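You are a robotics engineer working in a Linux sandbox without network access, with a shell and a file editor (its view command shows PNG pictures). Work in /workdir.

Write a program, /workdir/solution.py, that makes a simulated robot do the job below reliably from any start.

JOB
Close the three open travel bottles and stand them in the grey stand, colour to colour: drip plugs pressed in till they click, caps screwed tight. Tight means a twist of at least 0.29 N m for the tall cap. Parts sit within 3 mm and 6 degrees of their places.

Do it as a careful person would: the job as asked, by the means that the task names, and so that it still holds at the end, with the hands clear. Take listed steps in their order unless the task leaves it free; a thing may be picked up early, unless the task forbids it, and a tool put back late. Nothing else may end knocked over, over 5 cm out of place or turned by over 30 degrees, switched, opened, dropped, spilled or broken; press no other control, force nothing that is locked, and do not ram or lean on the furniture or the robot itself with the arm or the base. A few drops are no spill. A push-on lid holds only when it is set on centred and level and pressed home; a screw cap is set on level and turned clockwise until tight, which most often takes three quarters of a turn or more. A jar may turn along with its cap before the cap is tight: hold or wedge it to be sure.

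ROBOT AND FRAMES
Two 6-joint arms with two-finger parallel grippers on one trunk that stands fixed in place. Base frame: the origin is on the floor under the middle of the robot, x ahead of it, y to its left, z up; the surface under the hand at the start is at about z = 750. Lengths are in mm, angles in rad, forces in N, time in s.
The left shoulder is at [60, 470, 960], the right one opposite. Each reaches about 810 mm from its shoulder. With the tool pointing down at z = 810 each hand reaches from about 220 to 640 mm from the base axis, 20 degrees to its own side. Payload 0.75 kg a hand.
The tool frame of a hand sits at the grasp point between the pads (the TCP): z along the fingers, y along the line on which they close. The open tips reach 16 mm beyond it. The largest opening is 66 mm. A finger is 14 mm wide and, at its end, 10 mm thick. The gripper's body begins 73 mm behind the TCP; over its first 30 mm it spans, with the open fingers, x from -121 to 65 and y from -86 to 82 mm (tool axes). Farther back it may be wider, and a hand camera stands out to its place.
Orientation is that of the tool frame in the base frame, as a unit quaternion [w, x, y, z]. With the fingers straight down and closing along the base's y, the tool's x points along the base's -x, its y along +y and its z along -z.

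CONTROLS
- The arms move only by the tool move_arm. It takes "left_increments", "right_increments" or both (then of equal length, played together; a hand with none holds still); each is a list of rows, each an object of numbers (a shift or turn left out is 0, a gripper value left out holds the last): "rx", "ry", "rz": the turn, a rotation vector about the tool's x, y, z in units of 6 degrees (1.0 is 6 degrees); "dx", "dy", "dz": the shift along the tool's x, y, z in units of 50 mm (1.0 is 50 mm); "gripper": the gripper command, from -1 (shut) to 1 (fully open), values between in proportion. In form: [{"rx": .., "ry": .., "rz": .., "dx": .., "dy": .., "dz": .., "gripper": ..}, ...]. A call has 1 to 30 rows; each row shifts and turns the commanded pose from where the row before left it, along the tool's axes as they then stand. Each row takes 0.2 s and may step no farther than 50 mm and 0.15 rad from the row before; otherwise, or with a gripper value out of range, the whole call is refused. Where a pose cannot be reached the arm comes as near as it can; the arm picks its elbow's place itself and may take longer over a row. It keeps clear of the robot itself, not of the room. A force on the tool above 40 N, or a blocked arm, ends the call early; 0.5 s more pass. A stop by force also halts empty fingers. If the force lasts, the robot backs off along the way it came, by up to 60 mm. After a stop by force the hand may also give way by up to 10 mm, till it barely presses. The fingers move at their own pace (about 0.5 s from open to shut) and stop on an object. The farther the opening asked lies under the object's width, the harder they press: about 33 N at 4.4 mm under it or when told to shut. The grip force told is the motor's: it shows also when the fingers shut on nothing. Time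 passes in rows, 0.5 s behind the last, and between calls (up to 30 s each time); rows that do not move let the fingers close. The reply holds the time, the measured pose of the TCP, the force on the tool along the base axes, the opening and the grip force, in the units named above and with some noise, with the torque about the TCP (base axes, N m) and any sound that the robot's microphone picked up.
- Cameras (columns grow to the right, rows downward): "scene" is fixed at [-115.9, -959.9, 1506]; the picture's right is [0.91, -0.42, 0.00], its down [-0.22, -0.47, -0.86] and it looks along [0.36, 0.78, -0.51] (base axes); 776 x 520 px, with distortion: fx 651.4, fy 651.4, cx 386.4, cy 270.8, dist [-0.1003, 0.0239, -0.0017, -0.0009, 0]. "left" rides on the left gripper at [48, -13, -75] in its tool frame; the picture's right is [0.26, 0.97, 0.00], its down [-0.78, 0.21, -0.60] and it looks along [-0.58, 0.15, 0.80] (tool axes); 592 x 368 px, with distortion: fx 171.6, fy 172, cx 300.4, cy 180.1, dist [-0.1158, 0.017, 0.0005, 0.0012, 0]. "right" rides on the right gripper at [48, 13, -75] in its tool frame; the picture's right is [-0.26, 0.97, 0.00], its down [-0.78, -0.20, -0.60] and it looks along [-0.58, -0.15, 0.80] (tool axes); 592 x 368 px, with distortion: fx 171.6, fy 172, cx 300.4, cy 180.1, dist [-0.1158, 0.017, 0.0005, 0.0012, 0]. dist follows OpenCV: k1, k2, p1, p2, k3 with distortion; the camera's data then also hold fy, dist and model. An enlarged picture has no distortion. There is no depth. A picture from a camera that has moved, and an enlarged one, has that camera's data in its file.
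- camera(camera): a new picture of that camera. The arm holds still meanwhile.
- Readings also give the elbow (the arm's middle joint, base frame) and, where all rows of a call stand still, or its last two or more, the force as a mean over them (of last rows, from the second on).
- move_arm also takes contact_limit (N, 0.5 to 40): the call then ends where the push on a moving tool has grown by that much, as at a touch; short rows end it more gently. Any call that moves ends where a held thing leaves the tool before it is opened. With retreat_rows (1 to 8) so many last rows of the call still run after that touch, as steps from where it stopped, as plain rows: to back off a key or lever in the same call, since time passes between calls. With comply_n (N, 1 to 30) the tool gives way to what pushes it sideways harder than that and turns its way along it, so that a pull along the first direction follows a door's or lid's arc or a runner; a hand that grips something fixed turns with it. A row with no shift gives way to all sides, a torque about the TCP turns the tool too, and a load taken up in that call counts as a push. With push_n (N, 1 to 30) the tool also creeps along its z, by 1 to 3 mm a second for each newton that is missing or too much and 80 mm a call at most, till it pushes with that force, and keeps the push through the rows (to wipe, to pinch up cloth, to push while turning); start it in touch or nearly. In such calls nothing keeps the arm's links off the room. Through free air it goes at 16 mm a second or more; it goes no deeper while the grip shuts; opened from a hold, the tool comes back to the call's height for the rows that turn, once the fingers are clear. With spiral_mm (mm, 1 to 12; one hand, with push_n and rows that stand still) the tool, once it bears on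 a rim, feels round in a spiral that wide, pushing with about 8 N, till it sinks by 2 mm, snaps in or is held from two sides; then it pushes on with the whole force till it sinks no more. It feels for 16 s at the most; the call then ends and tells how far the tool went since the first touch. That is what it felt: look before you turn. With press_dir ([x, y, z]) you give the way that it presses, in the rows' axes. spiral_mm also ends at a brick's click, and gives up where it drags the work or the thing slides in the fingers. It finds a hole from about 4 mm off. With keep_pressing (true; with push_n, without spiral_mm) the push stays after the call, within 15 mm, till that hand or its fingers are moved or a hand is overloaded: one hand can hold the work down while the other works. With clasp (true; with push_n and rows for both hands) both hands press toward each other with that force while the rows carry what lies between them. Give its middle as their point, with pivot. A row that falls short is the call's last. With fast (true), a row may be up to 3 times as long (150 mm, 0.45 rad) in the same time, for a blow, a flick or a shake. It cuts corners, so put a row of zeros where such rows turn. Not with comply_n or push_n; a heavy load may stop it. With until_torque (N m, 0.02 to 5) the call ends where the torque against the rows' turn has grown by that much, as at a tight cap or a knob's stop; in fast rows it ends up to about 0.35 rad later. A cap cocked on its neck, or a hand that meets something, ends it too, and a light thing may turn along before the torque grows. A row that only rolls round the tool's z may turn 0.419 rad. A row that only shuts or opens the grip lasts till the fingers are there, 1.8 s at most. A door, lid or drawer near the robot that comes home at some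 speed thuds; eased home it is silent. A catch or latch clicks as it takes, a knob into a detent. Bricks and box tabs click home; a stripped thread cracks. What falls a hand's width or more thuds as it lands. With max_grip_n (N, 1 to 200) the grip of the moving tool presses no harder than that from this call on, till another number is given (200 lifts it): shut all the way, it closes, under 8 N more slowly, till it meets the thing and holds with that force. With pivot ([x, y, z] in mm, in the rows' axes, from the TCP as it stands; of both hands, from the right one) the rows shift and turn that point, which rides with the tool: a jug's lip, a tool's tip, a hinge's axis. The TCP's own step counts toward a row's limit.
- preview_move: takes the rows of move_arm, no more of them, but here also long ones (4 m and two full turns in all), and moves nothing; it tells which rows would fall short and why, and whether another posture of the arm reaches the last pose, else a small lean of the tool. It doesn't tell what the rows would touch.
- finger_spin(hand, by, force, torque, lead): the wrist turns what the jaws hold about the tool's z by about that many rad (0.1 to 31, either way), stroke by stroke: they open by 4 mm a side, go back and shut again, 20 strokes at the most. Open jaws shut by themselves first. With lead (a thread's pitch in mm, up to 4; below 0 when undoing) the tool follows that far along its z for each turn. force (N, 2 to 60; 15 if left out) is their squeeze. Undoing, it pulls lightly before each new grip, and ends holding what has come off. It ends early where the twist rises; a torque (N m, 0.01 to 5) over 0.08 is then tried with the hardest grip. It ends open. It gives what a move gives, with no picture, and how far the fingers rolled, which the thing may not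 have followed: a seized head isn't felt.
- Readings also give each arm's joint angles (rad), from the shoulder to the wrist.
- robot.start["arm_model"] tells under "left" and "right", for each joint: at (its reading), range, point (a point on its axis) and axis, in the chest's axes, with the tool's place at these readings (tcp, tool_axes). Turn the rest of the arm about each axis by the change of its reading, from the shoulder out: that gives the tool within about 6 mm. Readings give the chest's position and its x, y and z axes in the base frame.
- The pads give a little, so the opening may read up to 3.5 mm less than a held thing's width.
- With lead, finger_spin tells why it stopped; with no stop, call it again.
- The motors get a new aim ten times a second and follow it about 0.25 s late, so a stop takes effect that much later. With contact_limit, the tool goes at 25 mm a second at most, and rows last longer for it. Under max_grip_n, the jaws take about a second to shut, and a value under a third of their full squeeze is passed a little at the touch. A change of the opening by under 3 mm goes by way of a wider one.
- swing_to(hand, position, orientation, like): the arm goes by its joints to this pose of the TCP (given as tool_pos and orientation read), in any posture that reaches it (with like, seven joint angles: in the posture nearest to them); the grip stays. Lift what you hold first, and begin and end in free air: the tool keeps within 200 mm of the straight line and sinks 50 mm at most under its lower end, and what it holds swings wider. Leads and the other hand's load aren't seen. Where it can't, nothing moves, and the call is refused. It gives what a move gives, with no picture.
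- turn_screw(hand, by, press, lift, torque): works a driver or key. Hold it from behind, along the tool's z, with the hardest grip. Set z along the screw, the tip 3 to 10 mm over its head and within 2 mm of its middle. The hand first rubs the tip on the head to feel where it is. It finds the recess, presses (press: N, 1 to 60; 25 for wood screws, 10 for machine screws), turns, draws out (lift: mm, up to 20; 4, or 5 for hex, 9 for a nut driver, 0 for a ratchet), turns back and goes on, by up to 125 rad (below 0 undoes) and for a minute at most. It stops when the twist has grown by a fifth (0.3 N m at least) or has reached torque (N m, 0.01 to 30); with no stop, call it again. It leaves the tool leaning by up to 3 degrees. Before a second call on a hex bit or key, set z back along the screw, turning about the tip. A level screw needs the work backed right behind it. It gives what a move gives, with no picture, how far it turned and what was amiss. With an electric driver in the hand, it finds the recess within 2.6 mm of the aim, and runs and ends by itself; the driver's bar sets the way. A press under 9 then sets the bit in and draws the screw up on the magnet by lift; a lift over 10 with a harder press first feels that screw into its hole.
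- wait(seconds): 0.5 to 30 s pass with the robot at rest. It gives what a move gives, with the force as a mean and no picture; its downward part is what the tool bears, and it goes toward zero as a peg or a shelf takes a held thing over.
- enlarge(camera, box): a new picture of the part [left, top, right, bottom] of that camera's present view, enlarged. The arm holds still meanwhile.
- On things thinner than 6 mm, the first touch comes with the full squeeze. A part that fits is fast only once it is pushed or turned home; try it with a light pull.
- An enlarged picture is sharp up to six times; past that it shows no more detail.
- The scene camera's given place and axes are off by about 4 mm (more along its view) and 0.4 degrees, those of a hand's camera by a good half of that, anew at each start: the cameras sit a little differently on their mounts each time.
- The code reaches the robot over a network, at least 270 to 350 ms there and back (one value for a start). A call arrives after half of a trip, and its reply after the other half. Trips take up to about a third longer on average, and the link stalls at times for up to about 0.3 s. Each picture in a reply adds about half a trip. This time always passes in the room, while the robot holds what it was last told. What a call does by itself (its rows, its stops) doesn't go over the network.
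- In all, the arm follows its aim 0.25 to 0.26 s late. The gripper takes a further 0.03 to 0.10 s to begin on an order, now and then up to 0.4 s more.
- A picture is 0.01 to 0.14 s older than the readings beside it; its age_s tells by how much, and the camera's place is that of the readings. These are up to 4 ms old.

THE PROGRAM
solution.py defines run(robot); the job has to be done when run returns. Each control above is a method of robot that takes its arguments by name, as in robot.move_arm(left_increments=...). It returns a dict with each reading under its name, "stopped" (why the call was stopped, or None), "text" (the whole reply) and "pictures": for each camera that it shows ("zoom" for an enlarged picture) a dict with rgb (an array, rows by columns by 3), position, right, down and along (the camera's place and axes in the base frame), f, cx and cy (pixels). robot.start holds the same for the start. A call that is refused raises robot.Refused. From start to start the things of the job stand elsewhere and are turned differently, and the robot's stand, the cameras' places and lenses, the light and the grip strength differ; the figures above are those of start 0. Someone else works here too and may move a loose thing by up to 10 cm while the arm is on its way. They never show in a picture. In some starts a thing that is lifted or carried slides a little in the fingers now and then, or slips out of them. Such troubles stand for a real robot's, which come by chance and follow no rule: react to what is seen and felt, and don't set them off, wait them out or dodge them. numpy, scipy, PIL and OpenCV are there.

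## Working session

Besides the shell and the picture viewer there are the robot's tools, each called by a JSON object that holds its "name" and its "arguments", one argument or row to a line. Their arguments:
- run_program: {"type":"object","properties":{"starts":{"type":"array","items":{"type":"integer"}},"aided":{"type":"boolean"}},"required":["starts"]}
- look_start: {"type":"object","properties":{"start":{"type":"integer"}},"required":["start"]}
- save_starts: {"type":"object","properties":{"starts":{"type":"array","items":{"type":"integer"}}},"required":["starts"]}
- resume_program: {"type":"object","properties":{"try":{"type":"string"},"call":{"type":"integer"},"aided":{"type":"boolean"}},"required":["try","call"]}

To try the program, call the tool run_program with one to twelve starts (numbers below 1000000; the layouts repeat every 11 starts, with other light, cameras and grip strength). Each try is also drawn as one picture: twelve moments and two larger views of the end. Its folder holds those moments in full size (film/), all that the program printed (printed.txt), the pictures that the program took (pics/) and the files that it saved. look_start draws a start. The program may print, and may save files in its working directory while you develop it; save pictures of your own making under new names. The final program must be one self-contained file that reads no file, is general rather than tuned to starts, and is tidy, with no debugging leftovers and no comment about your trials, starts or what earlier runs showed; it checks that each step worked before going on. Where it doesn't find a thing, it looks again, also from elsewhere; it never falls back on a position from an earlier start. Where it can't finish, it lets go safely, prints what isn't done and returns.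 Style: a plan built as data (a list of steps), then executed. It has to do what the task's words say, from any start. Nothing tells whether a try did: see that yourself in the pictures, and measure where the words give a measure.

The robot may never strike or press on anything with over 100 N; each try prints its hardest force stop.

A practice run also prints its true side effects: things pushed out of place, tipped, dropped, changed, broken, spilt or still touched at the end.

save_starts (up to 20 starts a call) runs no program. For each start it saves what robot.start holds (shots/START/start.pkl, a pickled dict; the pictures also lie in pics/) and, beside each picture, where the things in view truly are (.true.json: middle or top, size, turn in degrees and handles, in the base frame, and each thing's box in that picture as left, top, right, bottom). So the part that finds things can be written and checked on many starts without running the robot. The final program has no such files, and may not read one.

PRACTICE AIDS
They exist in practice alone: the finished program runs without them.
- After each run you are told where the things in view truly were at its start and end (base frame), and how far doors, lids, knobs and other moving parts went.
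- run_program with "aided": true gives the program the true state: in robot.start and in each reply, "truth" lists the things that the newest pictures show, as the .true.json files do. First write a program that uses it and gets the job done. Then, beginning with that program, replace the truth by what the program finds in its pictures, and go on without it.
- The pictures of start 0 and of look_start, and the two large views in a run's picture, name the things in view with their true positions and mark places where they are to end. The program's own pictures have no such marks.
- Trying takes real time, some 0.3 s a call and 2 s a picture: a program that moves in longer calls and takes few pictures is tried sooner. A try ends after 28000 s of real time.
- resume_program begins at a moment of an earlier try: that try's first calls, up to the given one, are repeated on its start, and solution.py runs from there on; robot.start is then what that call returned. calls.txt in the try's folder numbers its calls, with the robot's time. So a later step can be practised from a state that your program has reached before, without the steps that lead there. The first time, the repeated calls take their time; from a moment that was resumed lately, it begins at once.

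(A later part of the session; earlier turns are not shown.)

{"name": "run_program", "arguments": {
  "starts": [200,201,202,203,204,205,206,207,208,209,210,211],
  "aided": false
}}

```text
start 200: the program ran to its end; ended at 1219 s after 736 calls; force stops 0; side effects: none; picture: runs/032_start200/film.png
truly, at the start (base frame, mm): blue-banded bottle middle [423.0, 88.0, 802.0], turned 103.0 degrees; pink-banded bottle middle [513.0, 137.0, 802.0], turned -147.0 degrees; green-banded bottle middle [585.0, -69.0, 796.0], turned 155.0 degrees; drip plug middle [638.0, -265.0, 761.0], turned -88.0 degrees; tall cap middle [459.0, -116.0, 772.0], turned -99.0 degrees; drip plug middle [498.0, -182.0, 767.0], turned 104.0 degrees; tall cap middle [586.0, 31.0, 766.0], turned 61.0 degrees; drip plug middle [411.0, -359.0, 761.0], turned -115.0 degrees; tall cap middle [295.0, -86.0, 770.0], turned -10.0 degrees; bottle stand middle [398.0, -61.0, 769.0], turned -90.0 degrees; bottle board middle [433.0, -71.0, 758.0], turned -90.0 degrees; lens box middle [358.0, 435.0, 759.0], turned -86.0 degrees; wipes box middle [463.0, 430.0, 758.0], turned -95.0 degrees; washed cap middle [361.0, -535.0, 767.0], turned -90.0 degrees; short peg middle [468.0, -550.0, 780.0], turned -90.0 degrees; long peg middle [543.0, -535.0, 795.0], turned -90.0 degrees
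truly, at the end (base frame, mm): blue-banded bottle middle [400.0, -5.0, 808.0], turned 76.0 degrees; pink-banded bottle middle [401.0, -65.0, 808.0], turned -148.0 degrees; green-banded bottle middle [401.0, -125.0, 808.0], turned 137.0 degrees; tall cap middle [400.0, -5.0, 856.0], turned 53.0 degrees; tall cap middle [401.0, -65.0, 856.0], turned -45.0 degrees; tall cap middle [401.0, -125.0, 856.0], turned -30.0 degrees; bottle brush middle [428.0, -595.0, 812.0], turned -90.0 degrees; washed cap middle [361.0, -535.0, 767.0], turned -90.0 degrees; lens box middle [358.0, 435.0, 759.0], turned -86.0 degrees; washed cap middle [361.0, -595.0, 767.0], turned -90.0 degrees; short peg middle [468.0, -550.0, 780.0], turned -90.0 degrees; wipes box middle [463.0, 430.0, 758.0], turned -95.0 degrees; long peg middle [543.0, -535.0, 795.0], turned -90.0 degrees; washed cap middle [361.0, -655.0, 767.0], turned -90.0 degrees; peg board middle [453.0, -595.0, 764.0], turned -90.0 degrees; long peg middle [543.0, -595.0, 795.0], turned -90.0 degrees
All three bottles are closed and stand in their holes.

start 201: the program ran to its end; ended at 1346 s after 789 calls; force stops 0; side effects: none; picture: runs/032_start201/film.png
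truly, at the start (base frame, mm): blue-banded bottle middle [598.0, 108.0, 796.0], turned 38.0 degrees; pink-banded bottle middle [451.0, 97.0, 802.0], turned -117.0 degrees; green-banded bottle middle [520.0, 33.0, 802.0], turned 36.0 degrees; drip plug middle [467.0, -188.0, 767.0], turned -25.0 degrees; tall cap middle [297.0, -17.0, 770.0], turned -76.0 degrees; drip plug middle [278.0, -130.0, 759.0], turned -119.0 degrees; tall cap middle [583.0, -206.0, 766.0], turned 97.0 degrees; drip plug middle [332.0, -307.0, 759.0], turned -172.0 degrees; tall cap middle [513.0, -30.0, 772.0], turned -148.0 degrees; bottle stand middle [398.0, -61.0, 769.0], turned -90.0 degrees; bottle board middle [433.0, -71.0, 758.0], turned -90.0 degrees; washed cap middle [361.0, -535.0, 767.0], turned -90.0 degrees; short peg middle [468.0, -550.0, 780.0], turned -90.0 degrees; lens box middle [358.0, 435.0, 759.0], turned -86.0 degrees; long peg middle [543.0, -535.0, 795.0], turned -90.0 degrees; bottle brush middle [428.0, -595.0, 812.0], turned -90.0 degrees
truly, at the end (base frame, mm): blue-banded bottle middle [401.0, -5.0, 808.0], turned 12.0 degrees; pink-banded bottle middle [401.0, -65.0, 808.0], turned -164.0 degrees; green-banded bottle middle [402.0, -125.0, 808.0], turned -13.0 degrees; tall cap middle [401.0, -5.0, 856.0], turned 165.0 degrees; tall cap middle [401.0, -65.0, 856.0], turned 35.0 degrees; tall cap middle [402.0, -125.0, 856.0], turned 126.0 degrees; bottle brush middle [428.0, -595.0, 812.0], turned -90.0 degrees; washed cap middle [361.0, -535.0, 767.0], turned -90.0 degrees; lens box middle [358.0, 435.0, 759.0], turned -86.0 degrees; washed cap middle [361.0, -595.0, 767.0], turned -90.0 degrees; short peg middle [468.0, -550.0, 780.0], turned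 -90.0 degrees; wipes box middle [463.0, 430.0, 758.0], turned -95.0 degrees; long peg middle [543.0, -535.0, 795.0], turned -90.0 degrees; washed cap middle [361.0, -655.0, 767.0], turned -90.0 degrees; peg board middle [453.0, -595.0, 764.0], turned -90.0 degrees; short peg middle [468.0, -640.0, 780.0], turned -90.0 degrees
All three bottles are closed and stand in their holes.

start 202: the program ran to its end; ended at 1354 s after 811 calls; force stops 0; side effects: none; picture: runs/032_start202/film.png
truly, at the start (base frame, mm): blue-banded bottle middle [439.0, 163.0, 796.0], turned -116.0 degrees; pink-banded bottle middle [644.0, -90.0, 796.0], turned 123.0 degrees; green-banded bottle middle [596.0, 128.0, 796.0], turned -35.0 degrees; drip plug middle [526.0, -396.0, 761.0], turned -110.0 degrees; tall cap middle [362.0, 115.0, 766.0], turned -76.0 degrees; drip plug middle [625.0, 8.0, 761.0], turned 39.0 degrees; tall cap middle [325.0, -109.0, 764.0], turned -80.0 degrees; drip plug middle [559.0, -194.0, 767.0], turned 75.0 degrees; tall cap middle [326.0, 14.0, 764.0], turned 82.0 degrees; bottle stand middle [448.0, -111.0, 769.0], turned -90.0 degrees; bottle board middle [483.0, -121.0, 758.0], turned -90.0 degrees; lens box middle [408.0, 385.0, 759.0], turned -86.0 degrees; wipes box middle [513.0, 380.0, 758.0], turned -95.0 degrees
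truly, at the end (base frame, mm): blue-banded bottle middle [450.0, -53.0, 808.0], turned -104.0 degrees; pink-banded bottle middle [450.0, -113.0, 808.0], turned 61.0 degrees; green-banded bottle middle [449.0, -172.0, 808.0], turned -102.0 degrees; tall cap middle [450.0, -53.0, 856.0], turned -154.0 degrees; tall cap middle [450.0, -113.0, 856.0], turned -36.0 degrees; tall cap middle [449.0, -172.0, 856.0], turned 65.0 degrees; lens box middle [408.0, 385.0, 759.0], turned -86.0 degrees; washed cap middle [411.0, -585.0, 767.0], turned -90.0 degrees; washed cap middle [411.0, -645.0, 767.0], turned -90.0 degrees; wipes box middle [513.0, 380.0, 758.0], turned -95.0 degrees; short peg middle [518.0, -600.0, 780.0], turned -90.0 degrees; washed cap middle [411.0, -705.0, 767.0], turned -90.0 degrees; long peg middle [593.0, -585.0, 795.0], turned -90.0 degrees; peg board middle [503.0, -645.0, 764.0], turned -90.0 degrees; long peg middle [593.0, -645.0, 795.0], turned -90.0 degrees
Setback while trying to set the green cap on its bottle: the right arm has no clear way
All three bottles are closed and stand in their holes.

start 203: the program ran to its end; ended at 1219 s after 750 calls; force stops 0; side effects: none; picture: runs/032_start203/film.png
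truly, at the start (base frame, mm): blue-banded bottle middle [327.0, 251.0, 802.0], turned -156.0 degrees; pink-banded bottle middle [615.0, 145.0, 796.0], turned 13.0 degrees; green-banded bottle middle [339.0, 349.0, 796.0], turned -149.0 degrees; drip plug middle [330.0, 129.0, 767.0], turned -94.0 degrees; tall cap middle [594.0, 40.0, 764.0], turned 88.0 degrees; drip plug middle [328.0, -25.0, 767.0], turned 60.0 degrees; tall cap middle [501.0, 97.0, 772.0], turned 66.0 degrees; drip plug middle [458.0, 4.0, 767.0], turned -23.0 degrees; tall cap middle [495.0, -72.0, 772.0], turned 55.0 degrees; bottle stand middle [398.0, 89.0, 769.0], turned -90.0 degrees; bottle board middle [433.0, 79.0, 758.0], turned -90.0 degrees; washed cap middle [361.0, -385.0, 767.0], turned -90.0 degrees; lens box middle [358.0, 585.0, 759.0], turned -86.0 degrees; short peg middle [468.0, -400.0, 780.0], turned -90.0 degrees; bottle brush middle [428.0, -445.0, 812.0], turned -90.0 degrees; long peg middle [543.0, -385.0, 795.0], turned -90.0 degrees
truly, at the end (base frame, mm): blue-banded bottle middle [401.0, 152.0, 808.0], turned -166.0 degrees; pink-banded bottle middle [402.0, 92.0, 808.0], turned 73.0 degrees; green-banded bottle middle [401.0, 32.0, 808.0], turned 136.0 degrees; tall cap middle [401.0, 152.0, 856.0], turned -103.0 degrees; tall cap middle [402.0, 92.0, 856.0], turned -54.0 degrees; tall cap middle [401.0, 32.0, 856.0], turned -25.0 degrees; bottle brush middle [428.0, -445.0, 812.0], turned -90.0 degrees; washed cap middle [361.0, -445.0, 767.0], turned -90.0 degrees; washed cap middle [361.0, -505.0, 767.0], turned -90.0 degrees; washed cap middle [361.0, -385.0, 767.0], turned -90.0 degrees; short peg middle [468.0, -490.0, 780.0], turned -90.0 degrees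; short peg middle [468.0, -400.0, 780.0], turned -90.0 degrees; peg board middle [453.0, -445.0, 764.0], turned -90.0 degrees; lens box middle [358.0, 585.0, 759.0], turned -86.0 degrees; long peg middle [543.0, -445.0, 795.0], turned -90.0 degrees; long peg middle [543.0, -505.0, 795.0], turned -90.0 degrees
All three bottles are closed and stand in their holes.

start 204: the program ran to its end; ended at 1294 s after 820 calls; force stops 0; side effects: none; picture: runs/032_start204/film.png
truly, at the start (base frame, mm): blue-banded bottle middle [626.0, 81.0, 796.0], turned 8.0 degrees; pink-banded bottle middle [524.0, 276.0, 802.0], turned -111.0 degrees; green-banded bottle middle [460.0, 298.0, 802.0], turned 115.0 degrees; drip plug middle [284.0, 259.0, 761.0], turned 180.0 degrees; tall cap middle [486.0, -132.0, 766.0], turned 108.0 degrees; drip plug middle [568.0, -9.0, 764.0], turned -61.0 degrees; tall cap middle [290.0, 81.0, 766.0], turned -6.0 degrees; drip plug middle [550.0, 123.0, 767.0], turned 137.0 degrees; tall cap middle [539.0, -149.0, 766.0], turned -18.0 degrees; bottle stand middle [398.0, 139.0, 769.0], turned -90.0 degrees; bottle board middle [433.0, 129.0, 758.0], turned -90.0 degrees; washed cap middle [361.0, -335.0, 767.0], turned -90.0 degrees; bottle brush middle [428.0, -395.0, 812.0], turned -90.0 degrees; short peg middle [468.0, -350.0, 780.0], turned -90.0 degrees; washed cap middle [361.0, -395.0, 767.0], turned -90.0 degrees; long peg middle [543.0, -335.0, 795.0], turned -90.0 degrees
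truly, at the end (base frame, mm): blue-banded bottle middle [402.0, 202.0, 808.0], turned 32.0 degrees; pink-banded bottle middle [401.0, 143.0, 808.0], turned -170.0 degrees; green-banded bottle middle [401.0, 83.0, 808.0], turned 62.0 degrees; tall cap middle [402.0, 202.0, 856.0], turned 139.0 degrees; tall cap middle [401.0, 143.0, 856.0], turned -82.0 degrees; tall cap middle [401.0, 83.0, 856.0], turned -63.0 degrees; bottle brush middle [428.0, -395.0, 812.0], turned -90.0 degrees; washed cap middle [361.0, -455.0, 767.0], turned -90.0 degrees; washed cap middle [361.0, -395.0, 767.0], turned -90.0 degrees; short peg middle [468.0, -440.0, 780.0], turned -90.0 degrees; washed cap middle [361.0, -335.0, 767.0], turned -90.0 degrees; short peg middle [468.0, -350.0, 780.0], turned -90.0 degrees; peg board middle [453.0, -395.0, 764.0], turned -90.0 degrees; long peg middle [543.0, -455.0, 795.0], turned -90.0 degrees; long peg middle [543.0, -395.0, 795.0], turned -90.0 degrees; lens box middle [358.0, 635.0, 759.0], turned -86.0 degrees
All three bottles are closed and stand in their holes.

start 205: the program ran to its end; ended at 1710 s after 1031 calls; force stops 0; side effects: none; picture: runs/032_start205/film.png
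truly, at the start (base frame, mm): blue-banded bottle middle [463.0, -363.0, 796.0], turned 142.0 degrees; pink-banded bottle middle [646.0, 8.0, 796.0], turned -3.0 degrees; green-banded bottle middle [365.0, 83.0, 802.0], turned 87.0 degrees; drip plug middle [332.0, 14.0, 759.0], turned -156.0 degrees; tall cap middle [589.0, -220.0, 772.0], turned 177.0 degrees; drip plug middle [619.0, 93.0, 764.0], turned 50.0 degrees; tall cap middle [425.0, -302.0, 766.0], turned 98.0 degrees; drip plug middle [507.0, -18.0, 767.0], turned -176.0 degrees; tall cap middle [633.0, -85.0, 766.0], turned 8.0 degrees; bottle brush middle [478.0, -595.0, 812.0], turned -90.0 degrees; washed cap middle [411.0, -535.0, 767.0], turned -90.0 degrees; lens box middle [408.0, 435.0, 759.0], turned -86.0 degrees; short peg middle [518.0, -550.0, 780.0], turned -90.0 degrees; washed cap middle [411.0, -595.0, 767.0], turned -90.0 degrees; long peg middle [593.0, -535.0, 795.0], turned -90.0 degrees; wipes box middle [513.0, 430.0, 758.0], turned -95.0 degrees
truly, at the end (base frame, mm): blue-banded bottle middle [451.0, -5.0, 808.0], turned -165.0 degrees; pink-banded bottle middle [451.0, -65.0, 808.0], turned -78.0 degrees; green-banded bottle middle [451.0, -125.0, 808.0], turned 102.0 degrees; tall cap middle [451.0, -5.0, 856.0], turned 97.0 degrees; tall cap middle [451.0, -65.0, 856.0], turned 69.0 degrees; tall cap middle [451.0, -125.0, 856.0], turned -59.0 degrees; bottle brush middle [478.0, -595.0, 812.0], turned -90.0 degrees; washed cap middle [411.0, -535.0, 767.0], turned -90.0 degrees; lens box middle [408.0, 435.0, 759.0], turned -86.0 degrees; washed cap middle [411.0, -595.0, 767.0], turned -90.0 degrees; short peg middle [518.0, -550.0, 780.0], turned -90.0 degrees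; wipes box middle [513.0, 430.0, 758.0], turned -95.0 degrees; washed cap middle [411.0, -655.0, 767.0], turned -90.0 degrees; peg board middle [503.0, -595.0, 764.0], turned -90.0 degrees; long peg middle [593.0, -535.0, 795.0], turned -90.0 degrees; short peg middle [518.0, -640.0, 780.0], turned -90.0 degrees
Setback while trying to stand the blue bottle in its hole: the blue bottle keeps catching on the rim
All three bottles are closed and stand in their holes.

start 206: the program ran to its end; ended at 1313 s after 791 calls; force stops 0; side effects: none; picture: runs/032_start206/film.png
truly, at the start (base frame, mm): blue-banded bottle middle [496.0, 173.0, 802.0], turned -158.0 degrees; pink-banded bottle middle [587.0, -118.0, 796.0], turned 1.0 degrees; green-banded bottle middle [331.0, 263.0, 796.0], turned 8.0 degrees; drip plug middle [312.0, -137.0, 767.0], turned 0.0 degrees; tall cap middle [324.0, -4.0, 772.0], turned -61.0 degrees; drip plug middle [517.0, -296.0, 761.0], turned 75.0 degrees; tall cap middle [536.0, 61.0, 772.0], turned 56.0 degrees; drip plug middle [519.0, -75.0, 767.0], turned 125.0 degrees; tall cap middle [314.0, -184.0, 772.0], turned -105.0 degrees; bottle stand middle [398.0, -11.0, 769.0], turned -90.0 degrees; bottle board middle [433.0, -21.0, 758.0], turned -90.0 degrees; lens box middle [358.0, 485.0, 759.0], turned -86.0 degrees; wipes box middle [463.0, 480.0, 758.0], turned -95.0 degrees; washed cap middle [361.0, -485.0, 767.0], turned -90.0 degrees
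truly, at the end (base frame, mm): blue-banded bottle middle [398.0, 47.0, 808.0], turned 167.0 degrees; pink-banded bottle middle [399.0, -12.0, 808.0], turned -75.0 degrees; green-banded bottle middle [399.0, -71.0, 808.0], turned -103.0 degrees; tall cap middle [398.0, 47.0, 856.0], turned 173.0 degrees; tall cap middle [399.0, -12.0, 856.0], turned -50.0 degrees; tall cap middle [399.0, -71.0, 856.0], turned 164.0 degrees; bottle brush middle [428.0, -545.0, 812.0], turned -90.0 degrees; washed cap middle [361.0, -485.0, 767.0], turned -90.0 degrees; lens box middle [358.0, 485.0, 759.0], turned -86.0 degrees; washed cap middle [361.0, -545.0, 767.0], turned -90.0 degrees; short peg middle [468.0, -500.0, 780.0], turned -90.0 degrees; wipes box middle [463.0, 480.0, 758.0], turned -95.0 degrees; washed cap middle [361.0, -605.0, 767.0], turned -90.0 degrees; short peg middle [468.0, -590.0, 780.0], turned -90.0 degrees; peg board middle [453.0, -545.0, 764.0], turned -90.0 degrees; long peg middle [543.0, -485.0, 795.0], turned -90.0 degrees
All three bottles are closed and stand in their holes.

start 207: the program ran to its end; ended at 1346 s after 819 calls; force stops 1, the hardest at 48 N; side effects: none; picture: runs/032_start207/film.png
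truly, at the start (base frame, mm): blue-banded bottle middle [577.0, 123.0, 796.0], turned -132.0 degrees; pink-banded bottle middle [361.0, 311.0, 796.0], turned -84.0 degrees; green-banded bottle middle [544.0, 270.0, 796.0], turned 147.0 degrees; drip plug middle [518.0, 66.0, 767.0], turned -14.0 degrees; tall cap middle [468.0, 82.0, 772.0], turned 12.0 degrees; drip plug middle [344.0, -207.0, 759.0], turned 9.0 degrees; tall cap middle [618.0, -183.0, 766.0], turned 50.0 degrees; drip plug middle [604.0, -1.0, 761.0], turned -81.0 degrees; tall cap middle [479.0, -269.0, 766.0], turned 164.0 degrees; bottle stand middle [398.0, 39.0, 769.0], turned -90.0 degrees; bottle board middle [433.0, 29.0, 758.0], turned -90.0 degrees; washed cap middle [361.0, -435.0, 767.0], turned -90.0 degrees; bottle brush middle [428.0, -495.0, 812.0], turned -90.0 degrees
truly, at the end (base frame, mm): blue-banded bottle middle [402.0, 103.0, 808.0], turned -146.0 degrees; pink-banded bottle middle [402.0, 42.0, 808.0], turned -132.0 degrees; green-banded bottle middle [401.0, -18.0, 808.0], turned 92.0 degrees; tall cap middle [402.0, 103.0, 856.0], turned -88.0 degrees; tall cap middle [402.0, 42.0, 856.0], turned -29.0 degrees; tall cap middle [401.0, -18.0, 856.0], turned 103.0 degrees; bottle brush middle [428.0, -495.0, 812.0], turned -90.0 degrees; washed cap middle [361.0, -435.0, 767.0], turned -90.0 degrees; washed cap middle [361.0, -495.0, 767.0], turned -90.0 degrees; washed cap middle [361.0, -555.0, 767.0], turned -90.0 degrees; lens box middle [358.0, 535.0, 759.0], turned -86.0 degrees; short peg middle [468.0, -450.0, 780.0], turned -90.0 degrees; short peg middle [468.0, -540.0, 780.0], turned -90.0 degrees; peg board middle [453.0, -495.0, 764.0], turned -90.0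 degrees; wipes box middle [463.0, 530.0, 758.0], turned -95.0 degrees; long peg middle [543.0, -435.0, 795.0], turned -90.0 degrees
Setback while trying to press the pink drip plug in till it clicks: the right arm was stopped: stopped in row 6 (right hand): the force on the tool passed its limit at 48 N (the readings are from after the stop); the commanded pose is now the measured one
All three bottles are closed and stand in their holes.

start 208: the program ran to its end; ended at 1403 s after 879 calls; force stops 0; side effects: none; picture: runs/032_start208/film.png
truly, at the start (base frame, mm): blue-banded bottle middle [593.0, -108.0, 796.0], turned -132.0 degrees; pink-banded bottle middle [535.0, 229.0, 802.0], turned 144.0 degrees; green-banded bottle middle [540.0, 77.0, 802.0], turned 129.0 degrees; drip plug middle [414.0, -110.0, 759.0], turned -34.0 degrees; tall cap middle [463.0, 21.0, 772.0], turned 98.0 degrees; drip plug middle [518.0, 175.0, 767.0], turned 97.0 degrees; tall cap middle [465.0, 94.0, 772.0], turned 67.0 degrees; drip plug middle [498.0, -103.0, 759.0], turned -17.0 degrees; tall cap middle [316.0, 29.0, 772.0], turned -57.0 degrees; bottle stand middle [398.0, 139.0, 769.0], turned -90.0 degrees; bottle board middle [433.0, 129.0, 758.0], turned -90.0 degrees; washed cap middle [361.0, -335.0, 767.0], turned -90.0 degrees; bottle brush middle [428.0, -395.0, 812.0], turned -90.0 degrees; short peg middle [468.0, -350.0, 780.0], turned -90.0 degrees; long peg middle [543.0, -335.0, 795.0], turned -90.0 degrees; washed cap middle [361.0, -395.0, 767.0], turned -90.0 degrees
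truly, at the end (base frame, mm): blue-banded bottle middle [401.0, 199.0, 808.0], turned -105.0 degrees; pink-banded bottle middle [401.0, 141.0, 808.0], turned 92.0 degrees; green-banded bottle middle [401.0, 81.0, 808.0], turned -147.0 degrees; tall cap middle [401.0, 199.0, 856.0], turned 40.0 degrees; tall cap middle [401.0, 141.0, 856.0], turned -44.0 degrees; tall cap middle [401.0, 81.0, 856.0], turned -176.0 degrees; bottle brush middle [428.0, -395.0, 812.0], turned -90.0 degrees; washed cap middle [361.0, -455.0, 767.0], turned -90.0 degrees; washed cap middle [361.0, -395.0, 767.0], turned -90.0 degrees; short peg middle [468.0, -440.0, 780.0], turned -90.0 degrees; washed cap middle [361.0, -335.0, 767.0], turned -90.0 degrees; short peg middle [468.0, -350.0, 780.0], turned -90.0 degrees; peg board middle [453.0, -395.0, 764.0], turned -90.0 degrees; long peg middle [543.0, -455.0, 795.0], turned -90.0 degrees; long peg middle [543.0, -395.0, 795.0], turned -90.0 degrees; lens box middle [358.0, 635.0, 759.0], turned -86.0 degrees
Setback while trying to set the blue cap on its bottle: the blue cap is not where it was
All three bottles are closed and stand in their holes.

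start 209: the program ran to its end; ended at 1271 s after 800 calls; force stops 0; side effects: none; picture: runs/032_start209/film.png
truly, at the start (base frame, mm): blue-banded bottle middle [559.0, -31.0, 796.0], turned 63.0 degrees; pink-banded bottle middle [459.0, 182.0, 802.0], turned 126.0 degrees; green-banded bottle middle [384.0, 176.0, 802.0], turned 137.0 degrees; drip plug middle [404.0, -187.0, 768.0], turned 160.0 degrees; tall cap middle [284.0, 272.0, 766.0], turned -178.0 degrees; drip plug middle [480.0, -15.0, 767.0], turned 162.0 degrees; tall cap middle [434.0, -137.0, 772.0], turned 139.0 degrees; drip plug middle [449.0, 99.0, 767.0], turned -168.0 degrees; tall cap middle [318.0, -265.0, 764.0], turned -2.0 degrees; bottle stand middle [348.0, -11.0, 769.0], turned -90.0 degrees; bottle board middle [383.0, -21.0, 758.0], turned -90.0 degrees; bottle leaflet middle [712.0, -42.0, 883.0], turned -90.0 degrees; long peg middle [493.0, -485.0, 795.0], turned -90.0 degrees; washed cap middle [311.0, -485.0, 767.0], turned -90.0 degrees; short peg middle [418.0, -500.0, 780.0], turned -90.0 degrees; bottle brush middle [378.0, -545.0, 812.0], turned -90.0 degrees
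truly, at the end (base frame, mm): blue-banded bottle middle [348.0, 47.0, 808.0], turned -58.0 degrees; pink-banded bottle middle [347.0, -13.0, 808.0], turned 75.0 degrees; green-banded bottle middle [348.0, -73.0, 808.0], turned 128.0 degrees; tall cap middle [348.0, 47.0, 856.0], turned 46.0 degrees; tall cap middle [347.0, -13.0, 856.0], turned 39.0 degrees; tall cap middle [348.0, -73.0, 856.0], turned -62.0 degrees; bottle brush middle [378.0, -545.0, 812.0], turned -90.0 degrees; washed cap middle [311.0, -485.0, 767.0], turned -90.0 degrees; short peg middle [418.0, -500.0, 780.0], turned -90.0 degrees; washed cap middle [311.0, -545.0, 767.0], turned -90.0 degrees; lens box middle [308.0, 485.0, 759.0], turned -86.0 degrees; long peg middle [493.0, -485.0, 795.0], turned -90.0 degrees; wipes box middle [413.0, 480.0, 758.0], turned -95.0 degrees; short peg middle [418.0, -590.0, 780.0], turned -90.0 degrees; long peg middle [493.0, -545.0, 795.0], turned -90.0 degrees; peg board middle [403.0, -545.0, 764.0], turned -90.0 degrees
Setback while trying to stand the pink bottle in its hole: the pink bottle has slid in the fingers
All three bottles are closed and stand in their holes.

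start 210: the program ran to its end; ended at 1314 s after 806 calls; force stops 0; side effects: none; picture: runs/032_start210/film.png
truly, at the start (base frame, mm): blue-banded bottle middle [399.0, 142.0, 796.0], turned 174.0 degrees; pink-banded bottle middle [437.0, -260.0, 802.0], turned -65.0 degrees; green-banded bottle middle [546.0, -169.0, 802.0], turned -29.0 degrees; drip plug middle [447.0, -360.0, 759.0], turned -141.0 degrees; tall cap middle [589.0, -53.0, 766.0], turned -98.0 degrees; drip plug middle [458.0, -42.0, 767.0], turned 66.0 degrees; tall cap middle [313.0, -300.0, 772.0], turned 130.0 degrees; drip plug middle [330.0, -152.0, 767.0], turned -41.0 degrees; tall cap middle [455.0, 64.0, 772.0], turned -22.0 degrees; bottle stand middle [398.0, -111.0, 769.0], turned -90.0 degrees; bottle board middle [433.0, -121.0, 758.0], turned -90.0 degrees; lens box middle [358.0, 385.0, 759.0], turned -86.0 degrees
truly, at the end (base frame, mm): blue-banded bottle middle [400.0, -54.0, 808.0], turned 161.0 degrees; pink-banded bottle middle [399.0, -113.0, 808.0], turned 18.0 degrees; green-banded bottle middle [400.0, -172.0, 808.0], turned -12.0 degrees; tall cap middle [400.0, -54.0, 856.0], turned -155.0 degrees; tall cap middle [399.0, -113.0, 856.0], turned 47.0 degrees; tall cap middle [400.0, -172.0, 856.0], turned -102.0 degrees; bottle brush middle [428.0, -645.0, 812.0], turned -90.0 degrees; lens box middle [358.0, 385.0, 759.0], turned -86.0 degrees; washed cap middle [361.0, -585.0, 767.0], turned -90.0 degrees; wipes box middle [463.0, 380.0, 758.0], turned -95.0 degrees; short peg middle [468.0, -600.0, 780.0], turned -90.0 degrees; washed cap middle [361.0, -645.0, 767.0], turned -90.0 degrees; long peg middle [543.0,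 -585.0, 795.0], turned -90.0 degrees; peg board middle [453.0, -645.0, 764.0], turned -90.0 degrees; washed cap middle [361.0, -705.0, 767.0], turned -90.0 degrees; long peg middle [543.0, -645.0, 795.0], turned -90.0 degrees
All three bottles are closed and stand in their holes.

start 211: the program ran to its end; ended at 1166 s after 751 calls; force stops 0; side effects: none; picture: runs/032_start211/film.png
truly, at the start (base frame, mm): blue-banded bottle middle [423.0, 88.0, 802.0], turned 103.0 degrees; pink-banded bottle middle [513.0, 137.0, 802.0], turned -147.0 degrees; green-banded bottle middle [585.0, -69.0, 796.0], turned 155.0 degrees; drip plug middle [638.0, -265.0, 761.0], turned -88.0 degrees; tall cap middle [459.0, -116.0, 772.0], turned -99.0 degrees; drip plug middle [498.0, -182.0, 767.0], turned 104.0 degrees; tall cap middle [586.0, 31.0, 766.0], turned 61.0 degrees; drip plug middle [411.0, -359.0, 761.0], turned -115.0 degrees; tall cap middle [295.0, -86.0, 770.0], turned -10.0 degrees; bottle stand middle [398.0, -61.0, 769.0], turned -90.0 degrees; bottle board middle [433.0, -71.0, 758.0], turned -90.0 degrees
truly, at the end (base frame, mm): blue-banded bottle middle [400.0, -4.0, 808.0], turned 75.0 degrees; pink-banded bottle middle [401.0, -64.0, 808.0], turned -148.0 degrees; green-banded bottle middle [400.0, -124.0, 808.0], turned 138.0 degrees; tall cap middle [400.0, -4.0, 856.0], turned 52.0 degrees; tall cap middle [401.0, -64.0, 856.0], turned -45.0 degrees; tall cap middle [400.0, -124.0, 856.0], turned -32.0 degrees; bottle brush middle [428.0, -595.0, 812.0], turned -90.0 degrees; washed cap middle [361.0, -535.0, 767.0], turned -90.0 degrees; lens box middle [358.0, 435.0, 759.0], turned -86.0 degrees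; washed cap middle [361.0, -595.0, 767.0], turned -90.0 degrees; short peg middle [468.0, -550.0, 780.0], turned -90.0 degrees; wipes box middle [463.0, 430.0, 758.0], turned -95.0 degrees; long peg middle [543.0, -535.0, 795.0], turned -90.0 degrees; washed cap middle [361.0, -655.0, 767.0], turned -90.0 degrees; peg board middle [453.0, -595.0, 764.0], turned -90.0 degrees; short peg middle [468.0, -640.0, 780.0], turned -90.0 degrees
All three bottles are closed and stand in their holes.
```

```bash
cd /workdir; cmp solution.py dev/old/v26/solution.py && echo same; wc -l solution.py; ls runs | tail -15; cat runs/032_start207/printed.txt; echo ----; cat runs/032_start205/printed.txt
```

```text
same
2658 solution.py
029_start170
030_start140
031_start140
032_start200
032_start201
032_start202
032_start203
032_start204
032_start205
032_start206
032_start207
032_start208
032_start209
032_start210
032_start211
Setback while trying to press the pink drip plug in till it clicks: the right arm was stopped: stopped in row 6 (right hand): the force on the tool passed its limit at 48 N (the readings are from after the stop); the commanded pose is now the measured one
All three bottles are closed and stand in their holes.
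----
Setback while trying to stand the blue bottle in its hole: the blue bottle keeps catching on the rim
All three bottles are closed and stand in their holes.
```

```bash
cd /workdir; ls runs/032_start207; wc -l runs/032_start207/calls.txt; grep -n -i "stop\|force" runs/032_start207/calls.txt | head -40; head -5 runs/032_start207/calls.txt
```

```text
calls.txt
film
film.png
pics
printed.txt
solution.py
818 runs/032_start207/calls.txt
1 2.0 s swing_to
2 4.0 s swing_to
3 4.3 s enlarge
4 6.5 s move_arm
5 11.9 s move_arm
```

```bash
cd /workdir; cat dev/p8_job.py
```

```text
# ---------------------------------------------------------------- the job

@dataclass(frozen=True)
class Step:
    action: str
    subject: str
    words: str
    tidies_up: bool = False

    def __str__(self):
        return self.words.format(self.subject)


PREPARATION = [Step("find_stand", "", "find the stand"),
               *(Step("calibrate", side, "tie the {} hand and its camera to the stand") for side in SIDES),
               Step("find_parts", "", "find the bottles, plugs and caps")]
CLOSING = (("stand_bottle", "stand the {} bottle in its hole"),
           ("press_plug", "press the {} drip plug in till it clicks"),
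           ("set_cap", "set the {} cap on its bottle"),
           ("screw_cap", "screw the {} cap tight"))
LAST_LOOK = Step("look_over", "", "see that the closed bottles are still in their holes")
FARTHEST_HOLD = 722.0
ATTEMPTS = 10


def closing_steps(colours):
    return [Step(action, colour, words) for colour in colours for action, words in CLOSING]


class Job:
    """The steps of the job. Each checks its result and may be begun again after a setback."""

    def __init__(self, robot):
        self.robot = robot
        self.arms = {side: Arm(robot, side) for side in SIDES}
        self.eyes = Eyes(robot, self.arms)
        self.room = self.handler = None
        self.tight = set()
        self.setbacks = (Setback, robot.Refused, ArithmeticError, LookupError, ValueError, cv2.error)

    def closing_plan(self):
        """Bottle by bottle toward the farther arm, which holds each from the side that is still free."""
        holder = max(self.arms.values(), key=lambda arm: arm.distance_to(self.room.stand.centre))
        order = sorted(COLOURS, key=lambda colour: -holder.distance_to(self.room.stand.hole(colour)))
        plan = closing_steps(order) + [LAST_LOOK]
        if holder.distance_to(self.room.stand.hole(order[0])) > FARTHEST_HOLD:
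            plan.insert(len(CLOSING), Step("move_home", order[0], "move the {} bottle to its own hole", True))
            plan.insert(0, Step("borrow_hole", order[0], "use the middle hole for closing the {} bottle"))
        return plan

    def execute(self, plan):
        """Do the steps in turn and give those left undone; a failure ends the work on its bottle."""
        undone = []
        for step in plan:
            blocked = any(failed.subject not in COLOURS or failed.subject == step.subject for failed in undone)
            if (blocked and not step.tidies_up) or not self.attempt(step):
                undone.append(step)
        return undone

    def attempt(self, step):
        for _ in range(ATTEMPTS):
            try:
                if any(arm.load for arm in self.arms.values()):
                    raise Setback("a hand is not free")
                getattr(self, step.action)(step.subject)
                return True
            except self.setbacks as reason:
                print(f"Setback while trying to {step}: {reason}")
                self.free_hands()
        return False

    def free_hands(self):
        """Put back what is still held, open the fingers and draw the hands away, the upper one first."""
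        for elsewhere in (False, True, True) if self.handler else ():
            try:
                for arm in sorted(self.arms.values(), key=lambda arm: -arm.pose[2, 3]):
                    self.free_hand(arm, elsewhere)
                for arm in sorted(self.arms.values(), key=lambda arm: -arm.pose[2, 3]):
                    self.eyes.mover.rest(arm)
                return
            except self.setbacks as reason:
                print(f"Setback while freeing the hands: {reason}")

    def free_hand(self, arm, elsewhere):
        arm.read(self.robot.wait(seconds=0.5))
        if arm.load and not arm.holds_load():
            arm.load, arm.retreat = None, shifted(arm.pose, UP * 50)
        if arm.load and arm.retreat is None:
            reach = self.handler.planner.parking(arm) if elsewhere else arm.origin
            (self.handler.deliver if arm.load.kind == "bottle" else self.handler.put_down)(reach)
        if arm.load or arm.retreat is not None:
            self.handler.let_go(arm)

    # preparation

    def find_stand(self, _):
        self.eyes.find_stand()
        self.room, self.handler = self.eyes.room, Handler(self.eyes)

    def calibrate(self, side):
        self.eyes.calibrate(self.arms[side])

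    def find_parts(self, _):
        self.eyes.search(itertools.product(PROFILES, COLOURS))

    # closing a bottle

    def locate(self, kind, colour):
        if (kind, colour) not in self.room.parts:
            self.eyes.search([(kind, colour)])
        if (kind, colour) not in self.room.parts:
            raise Setback(f"the {colour} {kind} is not in sight")
        return self.room.parts[kind, colour]

    def fetch(self, kind, colour):
        self.eyes.review()
        self.locate(kind, colour)
        return self.handler.bring(kind, colour)

    def leave_seated(self, arm):
        left = self.handler.let_go(arm)
        if not self.room.is_seated(self.eyes.confirm(arm, left, 3, 0.03)):
            raise Setback(f"{left} does not sit in its place")

    def stand_bottle(self, colour):
        bottle = self.locate("bottle", colour)
        if not self.room.is_seated(bottle):
            self.room.note(replace(bottle, capped=colour in self.tight))
            fitted = ["plug"] * (colour in self.room.plugged) + ["cap"] * (colour in self.tight)
            for kind in fitted:
                self.room.parts.pop((kind, colour), None)
            self.leave_seated(self.fetch("bottle", colour))
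            for kind in fitted:
                self.room.note(self.room.seat(kind, colour))

    def borrow_hole(self, colour):
        """Where one arm cannot get to a hole, its bottle is closed in the middle one."""
        self.room.borrowed[colour] = COLOURS[1]

    def move_home(self, colour):
        self.room.borrowed.clear()
        self.stand_bottle(colour)

    def press_plug(self, colour):
        """A plug is home on its click, or else when it sits flush after a second, fresh press."""
        self.stand_bottle(colour)
        if colour in self.room.plugged:
            return
        plug = self.locate("plug", colour)
        in_neck = self.room.is_in_neck(plug)
        arm = self.handler.press_again(plug) if in_neck else self.fetch("plug", colour)
        if arm.heard_click():
            self.room.plugged.add(colour)
        self.leave_seated(arm)
        if not arm.heard_click() and not in_neck:
            raise Setback(f"{plug} did not click")
        self.room.plugged.add(colour)

    def set_cap(self, colour):
        if not self.room.is_seated(self.locate("cap", colour)):
            self.press_plug(colour)
            if not self.room.is_seated(self.locate("plug", colour)):
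                self.room.plugged.discard(colour)
                raise Setback(f"the {colour} plug is not home")
            self.leave_seated(self.fetch("cap", colour))

    def screw_cap(self, colour):
        self.stand_bottle(colour)
        self.set_cap(colour)
        self.eyes.review()
        handler, parts = self.handler, self.room.parts
        move = handler.make_room(lambda: handler.planner.screwing(parts["bottle", colour], parts["cap", colour]))
        with handler.trying(move.first, move.second):
            handler.screw(move)
        self.tight.add(colour)
        for arm in (move.second.arm, move.first.arm):
            handler.let_go(arm)
        cap = self.eyes.confirm(move.second.arm, parts["cap", colour].shifted(-UP * 2), 4, 0.03)
        if not self.room.is_in_line(cap) or cap.rise > -THREAD_DEPTH / 2:
            raise Setback(f"{cap} has not gone down square")
        for kind in ("bottle", "plug"):
            seat = self.room.seat(kind, colour)
            self.room.note(seat.shifted((cap.middle - seat.middle) * [1, 1, 0]))

    def look_over(self, _):
        """A closed bottle that has been taken out meanwhile is put back."""
        self.eyes.take_posts(0)
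        for _, colour in sorted(self.eyes.absent(self.room.seat("cap", colour) for colour in self.tight)):
            self.room.parts.pop(("bottle", colour), None)
            self.stand_bottle(colour)


def run(robot):
    job = Job(robot)
    undone = job.execute(PREPARATION)
    undone += closing_steps(COLOURS) if undone else job.execute(job.closing_plan())
    job.free_hands()
    for step in undone:
        print(f"Not done: {step}")
    if not undone:
        print("All three bottles are closed and stand in their holes.")
```

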